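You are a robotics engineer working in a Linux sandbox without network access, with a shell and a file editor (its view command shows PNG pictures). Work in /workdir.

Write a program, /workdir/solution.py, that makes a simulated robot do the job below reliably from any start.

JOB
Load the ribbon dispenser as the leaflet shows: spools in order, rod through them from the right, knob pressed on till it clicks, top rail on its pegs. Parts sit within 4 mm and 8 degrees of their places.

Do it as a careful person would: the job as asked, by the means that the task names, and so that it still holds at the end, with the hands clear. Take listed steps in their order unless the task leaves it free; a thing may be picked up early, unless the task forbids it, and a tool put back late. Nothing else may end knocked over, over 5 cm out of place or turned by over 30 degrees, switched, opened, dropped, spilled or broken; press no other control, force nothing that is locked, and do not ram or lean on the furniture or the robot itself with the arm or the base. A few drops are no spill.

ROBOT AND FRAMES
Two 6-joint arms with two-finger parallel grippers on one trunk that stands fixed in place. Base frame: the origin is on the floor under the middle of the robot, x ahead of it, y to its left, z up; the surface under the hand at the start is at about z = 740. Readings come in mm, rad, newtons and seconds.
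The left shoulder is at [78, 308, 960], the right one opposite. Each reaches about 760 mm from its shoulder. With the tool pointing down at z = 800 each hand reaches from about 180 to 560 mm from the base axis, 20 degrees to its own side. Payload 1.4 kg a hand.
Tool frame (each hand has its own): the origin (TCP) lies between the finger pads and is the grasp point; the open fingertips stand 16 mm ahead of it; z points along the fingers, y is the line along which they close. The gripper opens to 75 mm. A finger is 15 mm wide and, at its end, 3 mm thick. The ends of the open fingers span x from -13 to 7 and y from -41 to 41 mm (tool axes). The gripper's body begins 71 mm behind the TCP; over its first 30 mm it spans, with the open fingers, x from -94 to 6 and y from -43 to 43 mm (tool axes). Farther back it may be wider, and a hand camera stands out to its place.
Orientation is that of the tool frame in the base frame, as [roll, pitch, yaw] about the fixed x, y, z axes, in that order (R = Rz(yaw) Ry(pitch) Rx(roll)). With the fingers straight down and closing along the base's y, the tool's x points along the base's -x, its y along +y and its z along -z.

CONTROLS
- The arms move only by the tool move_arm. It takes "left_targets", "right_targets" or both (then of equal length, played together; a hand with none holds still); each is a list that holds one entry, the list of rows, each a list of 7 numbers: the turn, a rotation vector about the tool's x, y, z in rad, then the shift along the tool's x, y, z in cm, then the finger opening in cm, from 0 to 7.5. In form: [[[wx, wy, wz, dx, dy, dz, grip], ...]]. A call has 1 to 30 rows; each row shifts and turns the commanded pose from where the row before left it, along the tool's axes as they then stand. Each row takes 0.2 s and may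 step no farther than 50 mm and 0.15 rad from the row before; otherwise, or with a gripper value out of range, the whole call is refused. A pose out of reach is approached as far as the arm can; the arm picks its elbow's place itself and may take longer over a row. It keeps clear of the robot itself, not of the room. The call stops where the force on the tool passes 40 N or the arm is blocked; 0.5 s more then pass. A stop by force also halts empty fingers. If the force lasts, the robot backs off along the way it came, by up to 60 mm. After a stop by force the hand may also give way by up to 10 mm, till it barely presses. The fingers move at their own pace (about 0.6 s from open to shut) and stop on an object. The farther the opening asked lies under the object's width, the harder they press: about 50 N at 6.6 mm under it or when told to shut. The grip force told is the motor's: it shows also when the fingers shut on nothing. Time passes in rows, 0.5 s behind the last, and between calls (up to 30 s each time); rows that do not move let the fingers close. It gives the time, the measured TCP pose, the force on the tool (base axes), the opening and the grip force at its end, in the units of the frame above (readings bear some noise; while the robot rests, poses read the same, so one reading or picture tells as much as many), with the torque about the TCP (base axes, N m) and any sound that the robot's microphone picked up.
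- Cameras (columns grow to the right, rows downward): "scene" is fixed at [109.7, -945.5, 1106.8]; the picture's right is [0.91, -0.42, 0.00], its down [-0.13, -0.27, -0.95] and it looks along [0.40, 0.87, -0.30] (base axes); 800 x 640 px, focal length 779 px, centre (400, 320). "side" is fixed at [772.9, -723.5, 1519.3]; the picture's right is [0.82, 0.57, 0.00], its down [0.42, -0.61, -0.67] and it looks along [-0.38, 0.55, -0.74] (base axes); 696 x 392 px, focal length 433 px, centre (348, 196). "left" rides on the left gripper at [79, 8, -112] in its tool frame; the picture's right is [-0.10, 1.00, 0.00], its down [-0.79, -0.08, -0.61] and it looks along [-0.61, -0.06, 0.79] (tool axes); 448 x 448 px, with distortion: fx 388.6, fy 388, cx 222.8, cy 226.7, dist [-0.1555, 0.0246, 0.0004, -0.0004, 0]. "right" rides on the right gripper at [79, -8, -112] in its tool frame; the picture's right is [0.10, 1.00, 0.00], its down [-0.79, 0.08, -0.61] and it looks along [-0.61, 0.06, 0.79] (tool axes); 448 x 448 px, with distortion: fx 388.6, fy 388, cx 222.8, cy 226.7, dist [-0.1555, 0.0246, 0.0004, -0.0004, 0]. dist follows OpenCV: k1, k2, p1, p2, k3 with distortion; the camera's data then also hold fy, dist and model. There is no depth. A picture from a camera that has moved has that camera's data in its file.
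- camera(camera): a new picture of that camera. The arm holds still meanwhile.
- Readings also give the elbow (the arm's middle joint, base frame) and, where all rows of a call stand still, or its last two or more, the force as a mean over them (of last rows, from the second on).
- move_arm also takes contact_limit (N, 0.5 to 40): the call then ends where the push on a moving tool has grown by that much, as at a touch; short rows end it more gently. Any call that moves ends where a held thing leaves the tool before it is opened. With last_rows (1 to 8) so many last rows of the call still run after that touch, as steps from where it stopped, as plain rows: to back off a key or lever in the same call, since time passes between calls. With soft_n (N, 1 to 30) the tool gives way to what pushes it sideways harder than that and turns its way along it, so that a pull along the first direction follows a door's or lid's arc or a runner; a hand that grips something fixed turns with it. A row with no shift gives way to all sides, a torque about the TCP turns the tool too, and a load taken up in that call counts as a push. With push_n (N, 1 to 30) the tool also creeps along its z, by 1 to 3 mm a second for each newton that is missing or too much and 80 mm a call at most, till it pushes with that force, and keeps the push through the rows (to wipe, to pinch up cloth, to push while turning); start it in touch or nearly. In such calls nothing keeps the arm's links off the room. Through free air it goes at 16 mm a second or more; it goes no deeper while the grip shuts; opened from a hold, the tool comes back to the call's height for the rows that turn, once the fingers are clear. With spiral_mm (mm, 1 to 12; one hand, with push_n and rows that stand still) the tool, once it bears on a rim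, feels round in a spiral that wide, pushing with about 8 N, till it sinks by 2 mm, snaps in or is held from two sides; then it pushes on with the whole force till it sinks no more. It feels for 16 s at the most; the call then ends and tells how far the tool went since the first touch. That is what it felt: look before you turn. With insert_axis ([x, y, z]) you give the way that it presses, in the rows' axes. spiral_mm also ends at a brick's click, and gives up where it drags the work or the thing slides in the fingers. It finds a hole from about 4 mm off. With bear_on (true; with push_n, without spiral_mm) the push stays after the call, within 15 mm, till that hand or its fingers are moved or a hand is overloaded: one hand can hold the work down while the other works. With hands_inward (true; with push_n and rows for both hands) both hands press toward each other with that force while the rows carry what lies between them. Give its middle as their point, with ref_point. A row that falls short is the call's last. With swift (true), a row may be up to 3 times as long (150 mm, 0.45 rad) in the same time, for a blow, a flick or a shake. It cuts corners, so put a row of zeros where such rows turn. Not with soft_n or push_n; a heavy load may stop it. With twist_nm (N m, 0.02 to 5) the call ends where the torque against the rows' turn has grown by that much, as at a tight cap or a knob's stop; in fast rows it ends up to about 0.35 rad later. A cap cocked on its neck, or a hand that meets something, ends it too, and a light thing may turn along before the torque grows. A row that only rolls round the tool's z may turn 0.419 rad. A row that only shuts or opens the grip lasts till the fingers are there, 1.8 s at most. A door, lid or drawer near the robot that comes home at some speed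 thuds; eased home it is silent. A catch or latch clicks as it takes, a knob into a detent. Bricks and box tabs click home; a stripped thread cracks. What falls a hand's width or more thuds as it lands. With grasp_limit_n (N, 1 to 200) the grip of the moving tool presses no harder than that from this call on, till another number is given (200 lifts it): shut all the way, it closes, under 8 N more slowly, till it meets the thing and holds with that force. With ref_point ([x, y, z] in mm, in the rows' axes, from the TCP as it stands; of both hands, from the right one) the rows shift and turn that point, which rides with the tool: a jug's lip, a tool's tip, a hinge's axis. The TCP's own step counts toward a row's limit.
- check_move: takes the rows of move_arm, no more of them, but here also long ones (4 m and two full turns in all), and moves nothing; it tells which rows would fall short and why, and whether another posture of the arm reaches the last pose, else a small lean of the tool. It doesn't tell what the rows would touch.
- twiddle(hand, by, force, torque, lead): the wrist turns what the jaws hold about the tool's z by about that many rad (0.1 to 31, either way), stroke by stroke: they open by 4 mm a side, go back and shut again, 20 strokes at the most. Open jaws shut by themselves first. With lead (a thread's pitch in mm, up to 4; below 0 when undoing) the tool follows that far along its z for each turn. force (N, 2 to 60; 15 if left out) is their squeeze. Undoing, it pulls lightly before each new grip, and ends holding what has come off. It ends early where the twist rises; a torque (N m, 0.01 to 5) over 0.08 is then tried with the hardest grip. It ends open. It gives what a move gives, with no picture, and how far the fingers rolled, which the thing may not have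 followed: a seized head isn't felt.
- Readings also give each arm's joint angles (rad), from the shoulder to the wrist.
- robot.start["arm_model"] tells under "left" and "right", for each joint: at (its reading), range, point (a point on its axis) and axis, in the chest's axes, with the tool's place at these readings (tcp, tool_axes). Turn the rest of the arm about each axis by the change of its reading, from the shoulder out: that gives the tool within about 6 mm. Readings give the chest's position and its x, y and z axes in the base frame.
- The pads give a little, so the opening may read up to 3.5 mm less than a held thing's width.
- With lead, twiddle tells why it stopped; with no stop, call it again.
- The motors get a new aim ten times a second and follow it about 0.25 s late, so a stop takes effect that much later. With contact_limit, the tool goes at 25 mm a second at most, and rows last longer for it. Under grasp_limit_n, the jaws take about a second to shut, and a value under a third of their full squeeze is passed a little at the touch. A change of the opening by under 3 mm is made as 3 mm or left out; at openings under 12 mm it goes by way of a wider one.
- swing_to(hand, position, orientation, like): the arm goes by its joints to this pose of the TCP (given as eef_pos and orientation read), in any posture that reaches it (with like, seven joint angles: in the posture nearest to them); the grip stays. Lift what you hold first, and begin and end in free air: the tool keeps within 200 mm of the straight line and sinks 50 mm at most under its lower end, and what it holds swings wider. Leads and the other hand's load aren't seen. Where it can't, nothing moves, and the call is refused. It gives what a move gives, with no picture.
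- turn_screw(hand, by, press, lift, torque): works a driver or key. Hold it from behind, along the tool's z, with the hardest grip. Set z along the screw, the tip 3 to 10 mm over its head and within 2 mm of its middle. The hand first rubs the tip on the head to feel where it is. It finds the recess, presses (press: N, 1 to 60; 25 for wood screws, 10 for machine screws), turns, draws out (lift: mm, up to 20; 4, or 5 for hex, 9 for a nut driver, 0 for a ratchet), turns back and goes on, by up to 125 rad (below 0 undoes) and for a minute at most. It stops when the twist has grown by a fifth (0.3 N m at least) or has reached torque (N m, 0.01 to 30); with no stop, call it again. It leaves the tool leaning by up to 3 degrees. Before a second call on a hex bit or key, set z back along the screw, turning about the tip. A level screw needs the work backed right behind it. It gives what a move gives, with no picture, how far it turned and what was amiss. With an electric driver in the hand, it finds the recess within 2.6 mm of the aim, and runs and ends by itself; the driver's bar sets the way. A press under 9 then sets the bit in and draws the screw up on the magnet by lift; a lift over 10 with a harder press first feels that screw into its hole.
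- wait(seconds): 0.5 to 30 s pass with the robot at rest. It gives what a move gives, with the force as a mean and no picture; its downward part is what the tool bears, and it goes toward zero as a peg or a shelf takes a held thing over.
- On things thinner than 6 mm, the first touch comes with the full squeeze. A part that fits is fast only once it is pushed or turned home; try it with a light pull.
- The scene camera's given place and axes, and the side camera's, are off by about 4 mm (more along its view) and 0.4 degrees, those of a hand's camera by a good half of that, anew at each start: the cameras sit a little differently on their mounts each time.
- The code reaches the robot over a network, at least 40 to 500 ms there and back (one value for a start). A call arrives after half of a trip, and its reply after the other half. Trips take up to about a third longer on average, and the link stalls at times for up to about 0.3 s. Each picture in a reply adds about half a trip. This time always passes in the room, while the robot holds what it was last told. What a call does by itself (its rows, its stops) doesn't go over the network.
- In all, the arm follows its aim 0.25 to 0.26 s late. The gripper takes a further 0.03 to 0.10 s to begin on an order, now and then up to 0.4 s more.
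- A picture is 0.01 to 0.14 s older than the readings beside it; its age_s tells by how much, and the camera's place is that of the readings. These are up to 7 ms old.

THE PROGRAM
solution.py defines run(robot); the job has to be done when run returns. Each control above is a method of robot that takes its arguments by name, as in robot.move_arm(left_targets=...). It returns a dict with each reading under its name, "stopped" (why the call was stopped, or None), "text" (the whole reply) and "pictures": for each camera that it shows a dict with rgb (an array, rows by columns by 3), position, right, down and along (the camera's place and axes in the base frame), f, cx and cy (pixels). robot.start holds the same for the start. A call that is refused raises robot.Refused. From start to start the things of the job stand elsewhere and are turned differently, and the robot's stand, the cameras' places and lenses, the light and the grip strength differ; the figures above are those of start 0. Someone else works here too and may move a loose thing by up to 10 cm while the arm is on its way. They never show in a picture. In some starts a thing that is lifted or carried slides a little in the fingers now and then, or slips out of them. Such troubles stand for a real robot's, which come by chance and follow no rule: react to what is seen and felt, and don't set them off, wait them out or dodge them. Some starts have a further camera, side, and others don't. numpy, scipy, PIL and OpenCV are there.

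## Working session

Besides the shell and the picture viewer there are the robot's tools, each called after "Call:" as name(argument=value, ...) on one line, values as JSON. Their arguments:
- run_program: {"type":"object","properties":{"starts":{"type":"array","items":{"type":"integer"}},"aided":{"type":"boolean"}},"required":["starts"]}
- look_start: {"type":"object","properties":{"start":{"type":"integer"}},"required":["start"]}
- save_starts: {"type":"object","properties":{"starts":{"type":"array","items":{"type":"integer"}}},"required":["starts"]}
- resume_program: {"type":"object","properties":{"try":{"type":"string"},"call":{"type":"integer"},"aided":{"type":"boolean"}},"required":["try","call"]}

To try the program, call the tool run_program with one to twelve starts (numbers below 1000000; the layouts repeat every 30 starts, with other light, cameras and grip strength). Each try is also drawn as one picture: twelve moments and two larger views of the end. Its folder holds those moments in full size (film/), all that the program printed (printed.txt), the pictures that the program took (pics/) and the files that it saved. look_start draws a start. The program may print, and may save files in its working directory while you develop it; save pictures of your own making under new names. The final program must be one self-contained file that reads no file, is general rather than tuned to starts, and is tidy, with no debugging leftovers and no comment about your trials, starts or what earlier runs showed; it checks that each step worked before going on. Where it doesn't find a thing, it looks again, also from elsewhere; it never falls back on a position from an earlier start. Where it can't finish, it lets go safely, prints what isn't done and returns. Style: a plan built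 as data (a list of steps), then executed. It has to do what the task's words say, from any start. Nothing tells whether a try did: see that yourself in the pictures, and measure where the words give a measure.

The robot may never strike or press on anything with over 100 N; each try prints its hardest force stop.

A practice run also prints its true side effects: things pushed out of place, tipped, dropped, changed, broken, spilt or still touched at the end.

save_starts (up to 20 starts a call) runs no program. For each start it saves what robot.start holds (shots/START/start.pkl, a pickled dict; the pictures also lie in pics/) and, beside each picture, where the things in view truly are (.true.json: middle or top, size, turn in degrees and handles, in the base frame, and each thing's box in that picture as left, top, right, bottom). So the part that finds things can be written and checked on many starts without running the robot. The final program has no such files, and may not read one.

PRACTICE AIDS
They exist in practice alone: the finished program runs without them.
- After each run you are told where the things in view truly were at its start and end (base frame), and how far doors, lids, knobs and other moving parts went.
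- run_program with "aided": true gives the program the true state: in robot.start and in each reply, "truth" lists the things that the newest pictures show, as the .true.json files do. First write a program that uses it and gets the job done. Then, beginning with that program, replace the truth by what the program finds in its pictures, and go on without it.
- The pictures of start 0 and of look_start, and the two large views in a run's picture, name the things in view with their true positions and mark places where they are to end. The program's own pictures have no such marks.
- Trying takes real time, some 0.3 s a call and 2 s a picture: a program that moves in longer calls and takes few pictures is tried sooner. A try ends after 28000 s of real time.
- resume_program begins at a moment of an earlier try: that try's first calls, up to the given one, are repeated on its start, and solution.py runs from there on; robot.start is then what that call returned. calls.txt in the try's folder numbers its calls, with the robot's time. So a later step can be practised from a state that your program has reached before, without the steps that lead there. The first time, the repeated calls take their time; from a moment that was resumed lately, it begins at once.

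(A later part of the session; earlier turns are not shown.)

```bash
cd /workdir; ls; ls src tools; wc -l src/*
```

```text
__pycache__
pics
runs
shots
solution.py
src
start0
tmp
tools
src:
a_geometry.py
b_vision.py
c_arm.py
d_job.py
e_plan.py
exp_base.py
z_debug.py

tools:
build.sh
calib0.py
calib1.py
colours.py
common.py
cradles.py
crop.py
dbg.py
dev.sh
ed.py
fake.py
fake_drop.py
finger0.py
fit_disp.py
fit_parts.py
fric0.py
grid0.py
grid1.py
kin.py
lg.sh
lib.py
montage.py
reach.py
reach2.py
reach3.py
shapefit.py
show.py
t_dith.py
t_ekf.py
t_find.py
t_knob.py
t_label.py
t_mount.py
t_round.py
t_scene.py
t_stiff.py
t_wall.py
truth_table.py
zoom.py
  207 src/a_geometry.py
  544 src/b_vision.py
  342 src/c_arm.py
  707 src/d_job.py
   70 src/e_plan.py
   41 src/exp_base.py
   92 src/z_debug.py
 2003 total
```

```bash
cd /workdir; cat src/a_*.py src/b_*.py
```

```text
"""Loads the ribbon dispenser: six spools, the rod, the knob and the top rail.

All planning is done in the frame of the project board (origin in the middle of its top, x away from the
robot, y to the left, z up; mm and rad).  The grid printed on the board tells the true pose of a hand in
every picture, and the parts are measured by fitting models of them to the same pictures.
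"""
from contextlib import suppress
from dataclasses import dataclass, field
from functools import cached_property

import cv2
import numpy as np
from scipy.spatial import cKDTree
from scipy.spatial.transform import Rotation

X, Y, Z = np.eye(3)
DEG = np.pi / 180


class Trouble(Exception):
    """A step did not work out; the text tells what was seen or felt."""


# ---------------------------------------------------------------------------------------------- poses

def turn(rotvec):
    return cv2.Rodrigues(np.asarray(rotvec, float))[0]


def rotvec(R):
    return Rotation.from_matrix(R).as_rotvec()


def pose(p=(0, 0, 0), R=None):
    T = np.eye(4)
    T[:3, 3] = p
    if R is not None:
        T[:3, :3] = R
    return T


def flat_pose(x, y, z, yaw=0.0, pitch=0.0):
    """A pose whose x axis is level; pitch raises its y axis."""
    return pose((x, y, z), turn(Z * yaw) @ turn(X * pitch))


def inverse(T):
    return pose(-T[:3, :3].T @ T[:3, 3], T[:3, :3].T)


def apply(T, points):
    return np.asarray(points, float) @ T[:3, :3].T + T[:3, 3]


def nudged(T, step):
    """T shifted by step[:3] and turned about its own origin by step[3:], both in the outer axes."""
    return pose(T[:3, 3] + step[:3], turn(step[3:]) @ T[:3, :3])


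def shifted(T, shift):
    return pose(T[:3, 3] + shift, T[:3, :3])


def carried(lever):
    """The matrix that turns a small step of a body into that of its point at the end of the lever."""
    return np.block([[np.eye(3), np.cross(lever, np.eye(3))], [np.zeros((3, 3)), np.eye(3)]])


def gap(A, B):
    """The step that nudges A into B."""
    return np.r_[B[:3, 3] - A[:3, 3], rotvec(B[:3, :3] @ A[:3, :3].T)]


def distance(A, B, lever=0.0):
    """How far B is from A; a turn counts as the way that it moves the end of the lever."""
    return norm(gap(A, B) * (1, 1, 1, lever, lever, lever))


def yaw_of(T):
    return np.arctan2(-T[0, 1], T[1, 1])


def pitch_of(axis):
    return np.arcsin(np.clip(axis[2], -1, 1))


def wrapped(angle, period=2 * np.pi):
    return (angle + period / 2) % period - period / 2


def norm(v):
    return float(np.linalg.norm(v))


def unit(v):
    return v / np.maximum(np.linalg.norm(v, axis=-1, keepdims=True), 1e-12)


# --------------------------------------------------------------------------------------------- shapes

@dataclass
class Box:
    low: tuple
    high: tuple
    colour: str = None
    drawn: bool = True

    def edges(self, eye, spacing):
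        low, high = np.array(self.low, float), np.array(self.high, float)
        for k in range(3):
            i, j = (k + 1) % 3, (k + 2) % 3
            along = spread(low[k] + 1.5, high[k] - 1.5, spacing)
            for a in (low[i], high[i]):
                for b in (low[j], high[j]):
                    points = np.zeros((len(along), 3))
                    points[:, k], points[:, i], points[:, j] = along, a, b
                    yield points, np.tile(np.eye(3)[k], (len(along), 1))

    def blocks(self, points, eye):
        way = eye - points
        way = np.where(np.abs(way) < 1e-9, 1e-9, way)
        a, b = (np.array(self.low) + 0.15 - points) / way, (np.array(self.high) - 0.15 - points) / way
        return np.minimum(np.maximum(a, b).min(1), 1) > np.maximum(np.minimum(a, b).max(1), 0)

    def surface(self, spacing):
        for k in range(3):
            i, j = (k + 1) % 3, (k + 2) % 3
            a, b = np.meshgrid(*(spread(self.low[m], self.high[m], spacing) for m in (i, j)))
            for level, side in ((self.low[k], -1), (self.high[k], 1)):
                points = np.zeros((a.size, 3))
                points[:, i], points[:, j], points[:, k] = a.ravel(), b.ravel(), level
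                yield points, np.tile(side * np.eye(3)[k], (a.size, 1))


@dataclass
class Round:
    """A cylinder, or with end_radius a cone, along one of the axes; without length, a circle on a face."""
    centre: tuple
    axis: int
    length: float
    radius: float
    colour: str = None
    end_radius: float = None
    rims: tuple = (-1, 1)
    drawn: bool = True

    def ring(self, angles):
        out = np.zeros((len(angles), 3))
        out[:, (self.axis + 1) % 3], out[:, (self.axis + 2) % 3] = np.cos(angles), np.sin(angles)
        return out

    def radius_at(self, along):
        if self.end_radius is None:
            return self.radius + 0 * along
        return self.radius + (self.end_radius - self.radius) * (along / self.length + 0.5)

    def edges(self, eye, spacing):
        axis, centre = np.eye(3)[self.axis], np.array(self.centre, float)
        for side in self.rims if self.length else (0,):
            along = side * self.length / 2
            radius = self.radius_at(along)
            out = self.ring(spread(0, 2 * np.pi, min(spacing / radius, 0.4)))
            yield centre + along * axis + radius * out, np.cross(axis, out)
        a, b = np.roll(eye - centre, -self.axis)[1:]
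        if self.length > 4 and np.hypot(a, b) > self.radius + 1:
            along = spread(1 - self.length / 2, self.length / 2 - 1, spacing)[:, None]
            half = np.arccos(self.radius / np.hypot(a, b))
            for out in self.ring(np.arctan2(b, a) + np.array([half, -half])):
                yield centre + along * axis + self.radius_at(along) * out, np.tile(axis, (len(along), 1))

    def blocks(self, points, eye):
        if not self.length:
            return np.zeros(len(points), bool)
        start, way = (np.roll(v, -self.axis, 1) for v in (points - self.centre, eye - points))
        half = self.length / 2 - 0.15
        ends = (np.array([-half, half]) - start[:, :1]) / np.where(np.abs(way[:, :1]) < 1e-9, 1e-9, way[:, :1])
        first, last = np.maximum(ends.min(1), 0), np.minimum(ends.max(1), 1)
        nearest = -(start[:, 1:] * way[:, 1:]).sum(1) / np.maximum((way[:, 1:] ** 2).sum(1), 1e-9)
        at = start + np.clip(nearest, first, last)[:, None] * way
        return (first < last) & (np.hypot(at[:, 1], at[:, 2]) < self.radius_at(at[:, 0]) - 0.15)

    def surface(self, spacing):
        axis, out = np.eye(3)[self.axis], self.ring(spread(0, 2 * np.pi, min(spacing / self.radius, 0.9)))
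        for along in spread(-self.length / 2, self.length / 2, spacing):
            normals = out if self.length else np.tile(axis * np.sign(self.centre[self.axis]), (len(out), 1))
            yield self.centre + along * axis + self.radius_at(along) * out, normals


def spread(low, high, spacing):
    """The middles of equal stretches, about spacing long, between low and high."""
    count = max(1, round((high - low) / spacing))
    return low + (np.arange(count) + 0.5) * (high - low) / count


def points_on(things):
    """Points on the things, given as (shapes, pose) pairs."""
    return np.vstack([apply(T, points) for shapes, T in things for shape in shapes for points, _ in shape.surface(8)])


def hidden(points, eye, things):
    """Which points the things, as (shapes, pose) pairs, hide from the eye."""
    out = np.zeros(len(points), bool)
    for shapes, T in things:
        local, local_eye = apply(inverse(T), points), apply(inverse(T), eye)
        for shape in shapes:
            out |= shape.blocks(local, local_eye)
    return out


# ------------------------------------------------------------------------------ the parts and the hand

BOARD_HALF = np.array([160.0, 380.0])
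BOARD_TOP = 746.0
GRID = 25.4

AXIS_HEIGHT = 40.6
PLATE_INSIDE, PLATE_OUTSIDE, PLATE_TOP = 79.5, 91.5, 74.0
PEG_PLACE = 85.5
SLOT_PITCH = 27.0
SPOOL_RADIUS = 25.0
ROD_TIP, ROD_MIDDLE, KNOB_ON_ROD = 110.0, -2.5, 108.0
RAIL_HEIGHT = 78.5

# How far a guess may be off along and about x, y and z, for a part that rests in a known way or in any way.
LEVEL = [8, 8, 0.3, 0.005, 0.005, 0.15]
ASKEW = [8, 8, 3, 0.08, 0.08, 0.15]
ALL_CHANNELS = np.eye(3, dtype=np.float32)
REDNESS = np.float32([[1.0], [-0.5], [-0.5]])


@dataclass(eq=False)
class Model:
    """A part, with its long axis along y.

    rests lists the heights of its middle and the pitches (degrees) with which it may lie, first in its holder
    and then on the bare board; perches those on top of the dispenser.  Its edges are sought in the given mix
    of colour channels.
    """
    name: str
    shapes: list
    colour: str
    spacing: float
    rests: tuple = ((0, 0),)
    perches: tuple = ()
    holder: tuple = ()
    channels: np.ndarray = field(default_factory=lambda: ALL_CHANNELS)
    turn_step: float = 12 * DEG
    turn_span: float = np.pi
    rolls: bool = False
    two_way: bool = False

    def stances(self, height, pitch):
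        span = 0.1 if pitch == 90 else 2 * np.pi if pitch else self.turn_span
        return [flat_pose(0, 0, height, yaw, pitch * DEG) for yaw in np.arange(0, span - 0.01, self.turn_step)]

    @cached_property
    def surface(self):
        """Points on the coloured shapes, their normals and their colours."""
        patches = [(points, normals, [shape.colour] * len(points)) for shape in self.shapes if shape.colour
                   for points, normals in shape.surface(2 * self.spacing)]
        return [np.concatenate(part) for part in zip(*patches)]


def blocks(x, y, half_x, half_y, top):
    """A holder: two blocks on the board, one at x, y and one opposite."""
    return [Box((k * x - half_x, k * y - half_y, 0), (k * x + half_x, k * y + half_y, top)) for k in (-1, 1)]


def spool_model(colour):
    shapes = [Round((0, 0, 0), 1, 19.2, 23.5, colour, rims=())]
    for side in (-1, 1):
        shapes += [Round((0, side * 10.35, 0), 1, 1.4, SPOOL_RADIUS, "wood"),
                   Round((0, side * 11.06, 0), 1, 0, 22.5, "wood", drawn=False),
                   Round((0, side * 11.06, 0), 1, 0, 7.8)]
    return Model(f"{colour} spool", shapes, colour, 3.5, ((27.6, 0), (25, 0), (11, 90)),
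                 ((AXIS_HEIGHT, 0), (54, 0), (52, 35), (41, 90)), blocks(17.5, 0, 1.5, 12, 9),
                 turn_step=30 * DEG, rolls=True, two_way=True)


def dispenser_model():
    shapes = [Box((-40, -95, 0), (40, 95, 13.6), "cream")]
    shapes += [Box((-29.8, k * SLOT_PITCH - 1.35, 13.6), (29.8, k * SLOT_PITCH + 1.35, 29.6), "wood")
               for k in range(-2, 3)]
    for side in (-1, 1):
        near, far = sorted((side * PLATE_INSIDE, side * PLATE_OUTSIDE))
        shapes += [Box((-31.9, near, 13.6), (31.9, far, 73.8), "cream"),
                   Round((0, side * PEG_PLACE, 79), 2, 10, 3, rims=()),
                   Round((0, near, AXIS_HEIGHT), 1, 0, 9.5), Round((0, far, AXIS_HEIGHT), 1, 0, 9.5),
                   Round((side * 18, 0, 18), 1, 2 * PLATE_INSIDE, 4, "wood", rims=())]
    return Model("dispenser", shapes, "cream", 5.0)


DISPENSER = dispenser_model()
ROD = Model("rod", [Round((0, -99, 0), 1, 18, 10.7, "black"), Round((0, 3, 0), 1, 186, 4, "wood", rims=()),
                    Round((0, 104, 0), 1, 8, 2.8, "wood", rims=()), Round((0, 109.6, 0), 1, 0, 1.7),
                    Round((0, -110, 0), 1, 0, 8.5)], "wood", 3.0, ((20, 0), (7.5, -2)), ((39, 1), (30, 7)),
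            blocks(0, 70, 10.5, 3, 23), turn_step=6 * DEG, turn_span=2 * np.pi, rolls=True)
KNOB = Model("knob", [Round((0, 0, 0), 1, 16, 11, "red"), Round((0, -9, 0), 1, 2, 9, end_radius=11, rims=(-1,)),
                      Round((0, 9, 0), 1, 2, 11, end_radius=9, rims=(1,)),
                      *(Round((0, y, 0), 1, 0, 6.5, "red", drawn=False) for y in (-10, 10))], "red", 2.0,
             ((17, 0), (11, 0), (10, 90)), ((AXIS_HEIGHT, 0),), blocks(9, 0, 1.5, 7, 9), turn_step=30 * DEG, rolls=True)
RAIL = Model("rail", [Box((-14, -98, -4.5), (14, 98, 4.5), "red"), Round((0, -PEG_PLACE, 4.5), 2, 0, 3.5),
                      Round((0, PEG_PLACE, 4.5), 2, 0, 3.5)], "red", 3.0, ((11.4, 0), (4.5, 0)),
             ((RAIL_HEIGHT, 0), (89, 0), (70, 0)), blocks(0, 60, 11, 3, 7), REDNESS, two_way=True)

# A finger's outline as its hand's camera sees it, from the wedge round the tip to the back of the finger:
# tool x, distance outward from the gripping face, tool z.
FINGER = np.array([(-60, 2.6, -41), (-41.0, 1.75, -24.1), (-26.8, 0.8, -8.7), (-19.4, 0.3, -1.2),
                   (-12.7, 0.2, 7.0), (-5.2, 0.25, 15.5), (5.5, 0.2, 15.9), (6.3, 2.8, 14.9), (6.3, 5.3, 2.2),
                   (6.3, 8.5, -14.0), (6.3, 10.3, -19.0), (6.3, 15.1, -30.6), (6.3, 21.8, -45.8),
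                   (6.3, 27, -57), (6.3, 27, -75), (-40, 3, -70)])


def finger(side, opening):
    return FINGER * (1, side, 1) + side * opening / 2 * Y


def hand_points(opening):
    """Points on the outside of a hand, in its tool frame: the fingers, the gripper's body and the camera."""
    shares = spread(0, 1, 0.25)[:, None, None]
    fingers = [(outline[:-1] + shares * np.diff(outline, axis=0)).reshape(-1, 3)
               for outline in (finger(-1, opening), finger(1, opening))]
    body = np.mgrid[-94:7:20, -43:44:21.5, -71:-70].reshape(3, -1).T
    camera = [(x, y, z) for x, z in ((62, -125), (96, -99), (110, -117)) for y in range(-30, 31, 15)]
    return np.vstack([*fingers, body, camera])


@dataclass
class FingerEnds:
    opening: float
    drawn: bool = True
    colour: str = None

    def edges(self, eye, spacing):
        for side in (-1, 1):
            corners = finger(side, self.opening)[1:13]
            for a, b in zip(corners, corners[1:]):
                share = spread(0, 1, spacing / norm(b - a))[:, None]
                yield a + share * (b - a), np.tile(unit(b - a), (len(share), 1))

    def blocks(self, points, eye):
        return np.zeros(len(points), bool)


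# ------------------------------------------------------------------------------------------- pictures

# log(R/G) and log(B/G) against the board's grey, their spreads, and the range of log brightness.
COLOURS = {
    "cream": (0.09, -0.13, 0.06, 0.07, -0.9, 9), "wood": (0.22, -0.32, 0.08, 0.11, -1.2, 9),
    "red": (1.2, 0.06, 0.4, 0.2, -9, 9), "pink": (0.43, 0.08, 0.13, 0.1, -0.45, 9),
    "green": (-0.32, -0.46, 0.18, 0.18, -9, 9), "blue": (-0.23, 0.42, 0.15, 0.18, -9, 9),
    "yellow": (0.24, -1.15, 0.15, 0.35, -9, 9), "white": (0.06, -0.07, 0.07, 0.08, 0.1, 9),
    "black": (0.09, -0.05, 0.09, 0.1, -9, -0.3),
}


class View:
    """A picture with its camera.  T is the camera's pose, first as told and then in the board's frame."""

    def __init__(self, picture):
        self.rgb = np.asarray(picture["rgb"], np.float32)
        self.size = np.array(self.rgb.shape[1::-1])
        self.focal = np.array([picture["f"], picture.get("fy", picture["f"])], float)
        self.centre = np.array([picture["cx"], picture["cy"]]) - 0.5
        self.dist = np.array(picture.get("dist", np.zeros(5)), float)
        axes = np.array([picture["right"], picture["down"], picture["along"]]).T
< truncated lines 367-464 >
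...ss = np.c_[np.cos(angles[best]), np.sin(angles[best])]
    return np.c_[u, v] + offset[v, u, None] * across, np.c_[-np.sin(angle), np.cos(angle)]


def level_with_grid(T, planes):
    """Turns the camera till the planes through its marks hold the grid's two directions."""
    for scale in (0.15, 0.1, 0.07, 0.05, 0.04, 0.03, 0.03):
        normals = planes @ T[:3, :3].T
        family = np.abs(normals[:, :2]).argmin(1)
        error = normals[np.arange(len(normals)), family]
        J, weight = np.cross(normals, np.eye(3)[family]), 1 / (1 + (error / scale) ** 2) ** 2
        step = -np.linalg.solve(J.T @ (J * weight[:, None]) + 0.3 * np.eye(3), J.T @ (weight * error))
        T = nudged(T, np.r_[0, 0, 0, step])
    return T


def phase_with_grid(T, rays, family):
    """Sets the camera's height and shift so that the marks fall on grid lines."""
    heights, trials = T[2, 3] + np.arange(-25, 25, 1.5), []
    for lean in np.mgrid[0:1, 0:1, 0:1, -1:2, -1:2, 0:1].reshape(6, -1).T * 0.01:
        leaned = nudged(T, lean)
        way = rays @ leaned[:3, :3].T
        slope = way[np.arange(len(way)), family] / -way[:, 2]
        waves = np.array([np.exp(2j * np.pi / GRID * heights[:, None] * slope[family == k]).sum(1) for k in (0, 1)])
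        best = np.abs(waves).sum(0).argmax()
        shift = wrapped(-np.angle(waves[:, best]) / (2 * np.pi) * GRID - T[:2, 3], GRID)
        trials.append((np.abs(waves[:, best]).sum(), shifted(leaned, np.r_[shift, heights[best] - T[2, 3]])))
    return max(trials, key=lambda trial: trial[0])[1]


def snap_to_grid(view, T, rays, family, prior, information):
    """Least squares of the marks against the grid; gives the pose, its information and the marks that agree."""
    index = np.arange(len(rays))
    for scale in (4, 3, 2, 1.5, 1, 0.7, 0.7, 0.7):
        way = rays @ T[:3, :3].T
        reach = -T[2, 3] / way[:, 2]
        normal = np.eye(3)[family]
        normal[:, 2] = -way[index, family] / way[:, 2]
        pixel = view.focal[0] / reach / np.linalg.norm(normal, axis=1)
        error = wrapped(T[family, 3] + way[index, family] * reach, GRID) * pixel
        J = np.c_[normal, np.cross(way * reach[:, None], normal)] * pixel[:, None]
        weight = 0.5 / (1 + (error / scale) ** 2) ** 2
        H = J.T @ (J * weight[:, None]) + information
        T = nudged(T, np.linalg.solve(H, information @ gap(T, prior) - J.T @ (weight * error)))
    return T, H, np.abs(error) < 1


def outline_points(inset):
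    """Points round the board, inset from its edge, and the axis that each one's edge lies across."""
    points, across = [], []
    for axis in (0, 1):
        for side in (-1, 1):
            along = spread(25 - BOARD_HALF[1 - axis], BOARD_HALF[1 - axis] - 25, 8)[:, None]
            points.append(side * (BOARD_HALF[axis] - inset) * np.eye(3)[axis] + along * np.eye(3)[1 - axis])
            across += [axis] * len(along)
    return np.vstack(points), np.array(across)


def outline_votes(view, shifts):
    """For each shift of the board, which points of its outline show dark board inside and light table outside."""
    level = cv2.GaussianBlur(view.rgb.mean(2), (0, 0), 1)
    (inner, inner_ok), (outer, outer_ok) = (view.project(outline_points(inset)[0] + shifts[:, None])
                                            for inset in (5, -9))
    inner, outer = view.pick(level, inner), view.pick(level, outer)
    return inner_ok & outer_ok & (outer > 1.3 * inner) & (inner > 45)


def pose_from_grid(view, covariance):
    """Corrects view.T by the grid.  Gives the covariance left, or None where too little of the grid shows."""
    prior, information = view.T, np.linalg.inv(covariance)
    uv, direction = grid_marks(view)
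    if len(uv) < 120:
        return None
    rays = view.rays(uv)
    planes = unit(np.cross(rays, view.rays(uv + direction)))
    fits = []
    for afresh in (False, True):
        T = level_with_grid(prior, planes) if afresh else prior
        normals, way = np.abs(planes @ T[:3, :3].T), rays @ T[:3, :3].T
        spots = T[:2, 3] - way[:, :2] * T[2, 3] / np.minimum(way[:, 2:], -0.1)
        usable = (normals[:, :2].min(1) < 0.15) & (way[:, 2] < -0.25) & (np.abs(spots) < BOARD_HALF + 20).all(1)
        family = normals[usable, :2].argmax(1)
        if usable.sum() < 100:
            continue
        if afresh:
            T = phase_with_grid(T, rays[usable], family)
        T, H, agree = snap_to_grid(view, T, rays[usable], family, T, 0.05 * information)
        if agree.mean() > 0.55 and min(agree[family == k].sum() for k in (0, 1)) > 25:
            fits.append((agree.sum(), T, H, rays[usable], family))
        if agree.mean() > 0.85 and fits:
            break
    if not fits:
        return None
    _, view.T, H, rays, family = max(fits, key=lambda fit: fit[0])
    cells = GRID * np.mgrid[-2:3, -2:3, 0:1].reshape(3, -1).T
    misses = gap(prior, view.T) + np.c_[cells, 0 * cells]
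    doubt = np.einsum("ij,jk,ik->i", misses, np.linalg.inv(covariance + np.linalg.inv(H)), misses)
    cell = cells[(doubt - np.minimum(outline_votes(view, -cells).sum(1), 200) / 2).argmin()]
    T, H, agree = snap_to_grid(view, shifted(view.T, cell), rays, family, prior, information)
    view.T = T if agree.mean() > 0.5 else prior
    return np.linalg.inv(H) if agree.mean() > 0.5 else None


def find_board(view):
    """The board's pose in the base frame from a fixed camera's picture, or None."""
    told, trials = view.T, []
    shifts = np.mgrid[250:620:6, -350:250:6, 0:1].reshape(3, -1).T
    across = outline_points(0)[1]
    for yaw in np.arange(-12, 13, 1.5) * DEG:
        frame = flat_pose(0, 0, BOARD_TOP, yaw)
        view.T = inverse(frame) @ told
        votes = outline_votes(view, shifts)
        score = np.sqrt(votes[:, across == 0].sum(1)) + np.sqrt(votes[:, across == 1].sum(1))
        trials.append((score.max(), frame @ pose(shifts[score >= score.max() - 0.05].mean(0))))
    view.T = told
    score, board = max(trials, key=lambda trial: trial[0])
    return board if score > 9 else None


# ---------------------------------------------------------------------------------- finding and measuring

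def thinned(points, count):
    return points[np.linspace(0, len(points) - 1, min(count, len(points))).astype(int)]


def colour_samples(model, eye):
    """Points that should show each of the model's colours to this eye, and points beside the model."""
    points, normals, colours = model.surface
    facing, alone = (unit(eye - points) * normals).sum(1), [(model.shapes, np.eye(4))]
    front = thinned(np.nonzero(facing > 0.3)[0], 260)
    beside = thinned((points + 6 * normals)[np.abs(facing) < 0.5], 160)
    shown = ~hidden(np.vstack([points[front], beside + 300 * unit(beside - eye)]), eye, alone)
    front, beside = front[shown[:len(front)]], beside[shown[len(front):]]
    groups = {None: beside, **{colour: points[front[colours[front] == colour]] for colour in set(colours[front])}}
    return {colour: thinned(part, 45) for colour, part in groups.items() if len(part)}


def colour_scores(model, views, R, centres, others=(), in_sight=0.6):
    """How well the model, turned by R and put at each of the centres, matches the colours in the views.

    It counts against a place where less than the share in_sight of a colour can be seen.
    """
    sums, counts = {}, {}
    probes = thinned(centres, 20)[:, None] + thinned(model.surface[0], 30) @ R.T
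    for view in views:
        if not view.project(probes)[1].any():
            continue
        for colour, points in colour_samples(model, (view.eye - centres.mean(0)) @ R).items():
            spots = (centres[:, None] + points @ R.T).astype(np.float32)
            uv, ok = view.project(spots)
            ok &= ~hidden(spots[0], view.eye, others)
            sums[colour] = sums.get(colour, 0) + (view.pick(view.likeness(colour or model.colour), uv) * ok).mean(1)
            counts[colour] = counts.get(colour, 0) + ok.mean(1)
    shares = {colour: (sums[colour] + 0.01) / np.maximum(counts[colour] + 0.02, in_sight) for colour in sums}
    beside = shares.pop(None, 0)
    if not shares:
        return np.zeros(len(centres))
    return np.prod(list(shares.values()), axis=0) ** (1 / len(shares)) * (1 - 0.8 * beside)


def search(model, views, stances, middle, half, step):
    """The places within half of middle where the model, in one of the stances, best matches the colours."""
    spots = np.array([(middle[0] + x, middle[1] + y, 0) for x in spread(-half[0], half[0], step)
                      for y in spread(-half[1], half[1], step)])
    hits, seen = np.zeros(len(spots)), np.zeros(len(spots))
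    for view in views:
        uv, ok = view.project(spots + stances[0][2, 3] * Z)
        hits += ok * view.pick(cv2.dilate(view.likeness(model.colour), np.ones((21, 21))), uv)
        seen += ok
    spots = spots[hits >= 0.4 * np.maximum(seen, 0.1 * (len(spots) > 200))]
    tiles = np.floor((spots[:, :2] - middle[:2] + 60) / 120) @ (1, 100)
    trials = []
    for tile in np.unique(tiles):
        for stance in stances:
            centres = spots[tiles == tile] + stance[2, 3] * Z
            scores = colour_scores(model, views, stance[:3, :3], centres)
            trials += [(scores[k], pose(centres[k], stance[:3, :3])) for k in np.argsort(-scores)[:12]]
    peaks = []
    for _, T in sorted(trials, key=lambda trial: -trial[0]):
        if len(peaks) < 6 and all(norm(gap(T, peak) * (1, 1, 1, 40, 40, 40)) > 2.2 * step for peak in peaks):
            peaks.append(T)
    return peaks


def edge_offsets(view, image, uv, normals, reach):
    """How far along each normal the picture's nearest clear edge lies, and whether there is one."""
    steps = np.arange(-reach - 1, reach + 1.01, 0.5)
    profile = 0
    for aside in (-1, 0, 1):
        at = ((uv + aside * normals[:, ::-1] * (1, -1))[:, None] + steps[:, None] * normals[:, None]).astype("f4")
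        profile = profile + np.atleast_3d(cv2.remap(image, at[..., 0], at[..., 1], cv2.INTER_LINEAR)) / 3
    slope = np.linalg.norm(profile[:, 2:] - profile[:, :-2], axis=2)
    before, top, after = slope[:, :-2], slope[:, 1:-1], slope[:, 2:]
    merit = ((top >= after) & (top > before) & (top > 8)) * np.minimum(top, 40)
    merit = merit * np.exp(-1.5 * (steps[2:-2] / reach) ** 2)
    best = (np.arange(len(uv)), merit.argmax(1))
    fraction = (after - before)[best] / 4 / np.maximum((2 * top - before - after)[best], 1e-3)
    return steps[2:-2][best[1]] + fraction, merit[best] > 0


@dataclass
class Fit:
    T: np.ndarray
    support: float
    points: int
    merit: float = 0.0

    @property
    def sure(self):
        return (self.merit >= 0.25 and self.points >= 20) or (self.support >= 0.75 and self.points >= 50)

    @property
    def clear(self):
        return self.merit >= 0.35 and self.support >= 0.72 and self.points >= 50


def fit_edges(model, views, guess, freedom, axes=np.eye(3), others=(), reach=8):
    """Moves the model from the guess till its edges lie on those in the views.

    freedom tells how far the guess may be off along and about the given axes; others may hide the model.
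    """
    basis = np.kron(np.eye(2), axes)
    information = basis @ np.diag(1 / np.square(freedom)) @ basis.T
    images = [view.rgb @ model.channels for view in views]
    T, error, count = guess, np.zeros(0), 0
    for span in [r for r in (16, 12, 8, 6, 4, 3, 2, 2) if r <= reach]:
        rows, offsets, count = [], [], 0
        for view, image in zip(views, images):
            eye = apply(inverse(T), view.eye)
            points, tangents = (np.vstack(part) for part in zip(
                *(edge for shape in model.shapes if shape.drawn for edge in shape.edges(eye, model.spacing))))
            points, tangents = apply(T, points), tangents @ T[:3, :3].T
            uv, ok = view.project(points)
            ok &= ~hidden(points, view.eye, [(model.shapes, T), *others])
            if ok.any():
                points, uv = points[ok], uv[ok]
                normals = unit(view.project(points + 0.1 * tangents[ok])[0] - uv)[:, ::-1] * (1, -1)
                pull = np.stack([((view.project(points + 0.1 * e)[0] - uv) * normals).sum(1) for e in np.eye(3)], 1)
                offset, found = edge_offsets(view, image, uv, normals, span)
                rows.append(10 * np.c_[pull, np.cross(points - T[:3, 3], pull)][found])
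                offsets.append(offset[found])
                count += ok.sum()
        if not rows:
            return Fit(guess, 0.0, 0)
        J, offset, step = np.vstack(rows), np.concatenate(offsets), np.zeros(6)
        for scale in np.array([1.0, 0.6, 0.4, 0.3, 0.3]) * span:
            weight = 0.5 / (1 + ((offset - J @ step) / scale) ** 2) ** 2
            step = np.linalg.solve(J.T @ (J * weight[:, None]) + information,
                                   J.T @ (weight * offset) + information @ gap(T, guess))
        T, error = nudged(T, step), offset - J @ step
    return Fit(T, float((np.abs(error) < 1).sum() / max(count, 1)), int(count))


def measure(model, views, guess, freedom, others=(), in_sight=0.0, **options):
    """Fits the model near the guess and rates the fit by the colours too."""
    fit = fit_edges(model, views, guess, freedom, others=others, **options)
    fit.merit = fit.support * colour_scores(model, views, fit.T[:3, :3], fit.T[None, :3, 3], others, in_sight)[0]
    return fit


def find(model, views, rests, middle, half, others=()):
    """The best fit of the model in one of the rests within half of middle; a clear fit ends the search."""
    fits, step = [Fit(np.eye(4), 0.0, 0)], 2 * model.spacing
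    for rest in rests:
        stances = model.stances(*rest)
        peaks = search(model, views, stances, middle, half, step)
        guesses = [shifted(stance, peak[:3, 3] * (1, 1, 0))
                   for peak in peaks[:1] for stance in stances if len(stances) <= 6]
        for peak in peaks:
            finer = [nudged(peak, np.r_[0, 0, 0, Z * k * model.turn_step / 4]) for k in range(-2, 3)]
            guesses += search(model, views, finer, peak[:3, 3], (step, step), step / 3)[:1]
        freedom = LEVEL if rest == model.rests[0] else ASKEW
        fits += [measure(model, views, guess, freedom, others, 0.6) for guess in guesses]
        if any(fit.clear for fit in fits):
            break
    return max(fits, key=lambda fit: fit.merit)


def camera_mount(view, told, opening):
    """Where a hand's camera truly sits in its tool frame, from the outline of the fingers; or None."""
    placed, clear = view.T, view.clear
    view.T, view.clear = told, np.ones_like(clear)
    model = Model("fingers", [FingerEnds(opening)], "black", 1.0)
    fits = [fit_edges(model, [view], pose(shift), [4, 4, 4, 0.003, 0.003, 0.003], reach=12)
            for shift in np.vstack([np.zeros(3), 4 * np.eye(3), -4 * np.eye(3)])]
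    view.T, view.clear = placed, clear
    best = max(fits, key=lambda fit: fit.support)
    return inverse(best.T) @ told if best.support > 0.6 else None
```

```bash
cd /workdir; sed -n 150,265p src/b_vision.py
```

```text
class View:
    """A picture with its camera.  T is the camera's pose, first as told and then in the board's frame."""

    def __init__(self, picture):
        self.rgb = np.asarray(picture["rgb"], np.float32)
        self.size = np.array(self.rgb.shape[1::-1])
        self.focal = np.array([picture["f"], picture.get("fy", picture["f"])], float)
        self.centre = np.array([picture["cx"], picture["cy"]]) - 0.5
        self.dist = np.array(picture.get("dist", np.zeros(5)), float)
        axes = np.array([picture["right"], picture["down"], picture["along"]]).T
        self.T = pose(picture["position"], turn(rotvec(axes)))
        self.clear = np.ones(self.rgb.shape[:2], bool)
        self.grey = np.log([140.0, 140.0, 140.0])
        self.maps = {}

    @property
    def eye(self):
        return self.T[:3, 3]

    def pixels(self, local):
        x, y = (local[..., k] / np.maximum(local[..., 2], 1) for k in (0, 1))
        k1, k2, p1, p2, k3 = self.dist
        r = np.minimum(x * x + y * y, 1.5)
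        radial = 1 + r * (k1 + r * (k2 + r * k3))
        return np.stack([x * radial + 2 * p1 * x * y + p2 * (r + 2 * x * x),
                         y * radial + p1 * (r + 2 * y * y) + 2 * p2 * x * y], -1) * self.focal + self.centre

    def project(self, points):
        """The pixels of points, and which of them lie in the picture and clear of the camera's own hand."""
        local = (points - self.eye) @ self.T[:3, :3]
        uv = self.pixels(local)
        inside = (local[..., 2] > 30) & (uv > 4).all(-1) & (uv < self.size - 5).all(-1)
        return uv, inside & self.pick(self.clear, uv)

    def pick(self, image, uv):
        at = np.clip(uv + 0.5, 0, self.size - 1).astype(int)
        return image[at[..., 1], at[..., 0]]

    def rays(self, uv):
        K = np.array([[self.focal[0], 0, self.centre[0]], [0, self.focal[1], self.centre[1]], [0, 0, 1]])
        flat = cv2.undistortPointsIter(np.asarray(uv, float).reshape(-1, 1, 2), K, self.dist, None, None,
                                       (cv2.TERM_CRITERIA_COUNT, 12, 0))[:, 0]
        return np.c_[flat, np.ones(len(flat))]

    def mask_hand(self, mount, opening):
        """Marks the pixels that the camera's own hand covers."""
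        covered = np.zeros(self.clear.shape, np.uint8)
        body = np.array([(x, y, z) for x, z in ((-8, -52), (20, -100)) for y in np.linspace(-70, 70, 8)])
        body[8:] = body[:7:-1]
        for outline in (finger(-1, opening), finger(1, opening), body):
            cv2.fillPoly(covered, [np.round(self.pixels(apply(inverse(mount), outline))).astype(np.int32)], 1)
        self.clear = cv2.dilate(covered, np.ones((9, 9))) == 0

    def balance(self):
        """Takes the board's colour as the reference for all others."""
        spots = np.mgrid[-150:151:8, -370:371:8, 0:1].reshape(3, -1).T
        uv, ok = self.project(spots)
        if ok.sum() > 30:
            logs = np.log(self.pick(cv2.blur(self.rgb, (3, 3)), uv[ok]) + 10)
            tint = logs - logs.mean(1, keepdims=True)
            bluest = tint[:, 2] - tint[:, 0] >= np.percentile(tint[:, 2] - tint[:, 0], 50)
            self.grey = np.median(tint[bluest], 0) + np.percentile(logs[bluest].mean(1), 60)
            self.maps = {}

    def likeness(self, colour):
        """How much each pixel looks like the named colour, from 0 to 1."""
        if colour not in self.maps:
            logs = np.log(cv2.GaussianBlur(self.rgb, (0, 0), 0.8) + 10) - self.grey
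            a, b, spread_a, spread_b, darkest, brightest = COLOURS[colour]
            level = logs.mean(2)
            far = (((logs[..., 0] - logs[..., 1] - a) / spread_a) ** 2
                   + ((logs[..., 2] - logs[..., 1] - b) / spread_b) ** 2
                   + ((level - np.clip(level, darkest, brightest)) / 0.12) ** 2)
            self.maps[colour] = (1 / (1 + (far / 2.5) ** 3)).astype(np.float32)
        return self.maps[colour]


# ------------------------------------------------------------------- a camera's pose from the board's grid

def grid_marks(view):
    """Points on thin, faintly bright lines, and the lines' directions there."""
    level = np.log(view.rgb.mean(2) + 20)
    angles = np.arange(12) * np.pi / 12
    rows, columns = np.mgrid[-10:11, -10:11]
    ridge, offset = [], []
    for c, s in zip(np.cos(angles), np.sin(angles)):
        kernel = np.exp(-(columns * c + rows * s) ** 2 / 1.6 - (rows * c - columns * s) ** 2 / 32)
        smooth = cv2.filter2D(level, -1, kernel / kernel.sum(), borderType=cv2.BORDER_REPLICATE)
        a, b, near_a, near_b = (cv2.warpAffine(smooth, np.float32([[1, 0, -d * c], [0, 1, -d * s]]),
                                               level.shape[::-1], borderMode=cv2.BORDER_REPLICATE)
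                                for d in (3, -3, 1, -1))
        ridge.append(smooth - (a + b) / 2 - np.abs(a - b) / 2)
        offset.append((near_a - near_b) / 2 / np.maximum(2 * smooth - near_a - near_b, 1e-6))
    ridge = np.array(ridge)
    best = ridge.argmax(0)
    offset = np.take_along_axis(np.array(offset), best[None], 0)[0]
    soft = cv2.GaussianBlur(view.rgb, (0, 0), 1.5)
    plain = cv2.morphologyEx(np.log(soft.mean(2) + 20), cv2.MORPH_GRADIENT, np.ones((7, 7))) < 0.22
    grain = cv2.blur(np.abs(cv2.GaussianBlur(level, (0, 0), 0.8) - cv2.GaussianBlur(level, (0, 0), 2)), (21, 21))
    ok = ((ridge.max(0) > np.clip(1.6 * grain, 0.012, 0.024)) & (np.abs(offset) < 0.6) & plain & view.clear
          & (np.ptp(soft, axis=2) < 0.25 * (soft.max(2) + 10)))
    ok[:5] = ok[-5:] = ok[:, :5] = ok[:, -5:] = False
    _, labels, stats, _ = cv2.connectedComponentsWithStats(ok.astype(np.uint8))
    v, u = np.nonzero(ok & (stats[:, 2:4].max(1) >= 9)[labels])
    best = best[v, u]
    before, top, after = (ridge[(best + k) % 12, v, u] for k in (-1, 0, 1))
    angle = angles[best] + np.pi / 24 * (after - before) / np.maximum(2 * top - before - after, 1e-6)
    across = np.c_[np.cos(angles[best]), np.sin(angles[best])]
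    return np.c_[u, v] + offset[v, u, None] * across, np.c_[-np.sin(angle), np.cos(angle)]


def level_with_grid(T, planes):
    """Turns the camera till the planes through its marks hold the grid's two directions."""
    for scale in (0.15, 0.1, 0.07, 0.05, 0.04, 0.03, 0.03):
        normals = planes @ T[:3, :3].T
        family = np.abs(normals[:, :2]).argmin(1)
```

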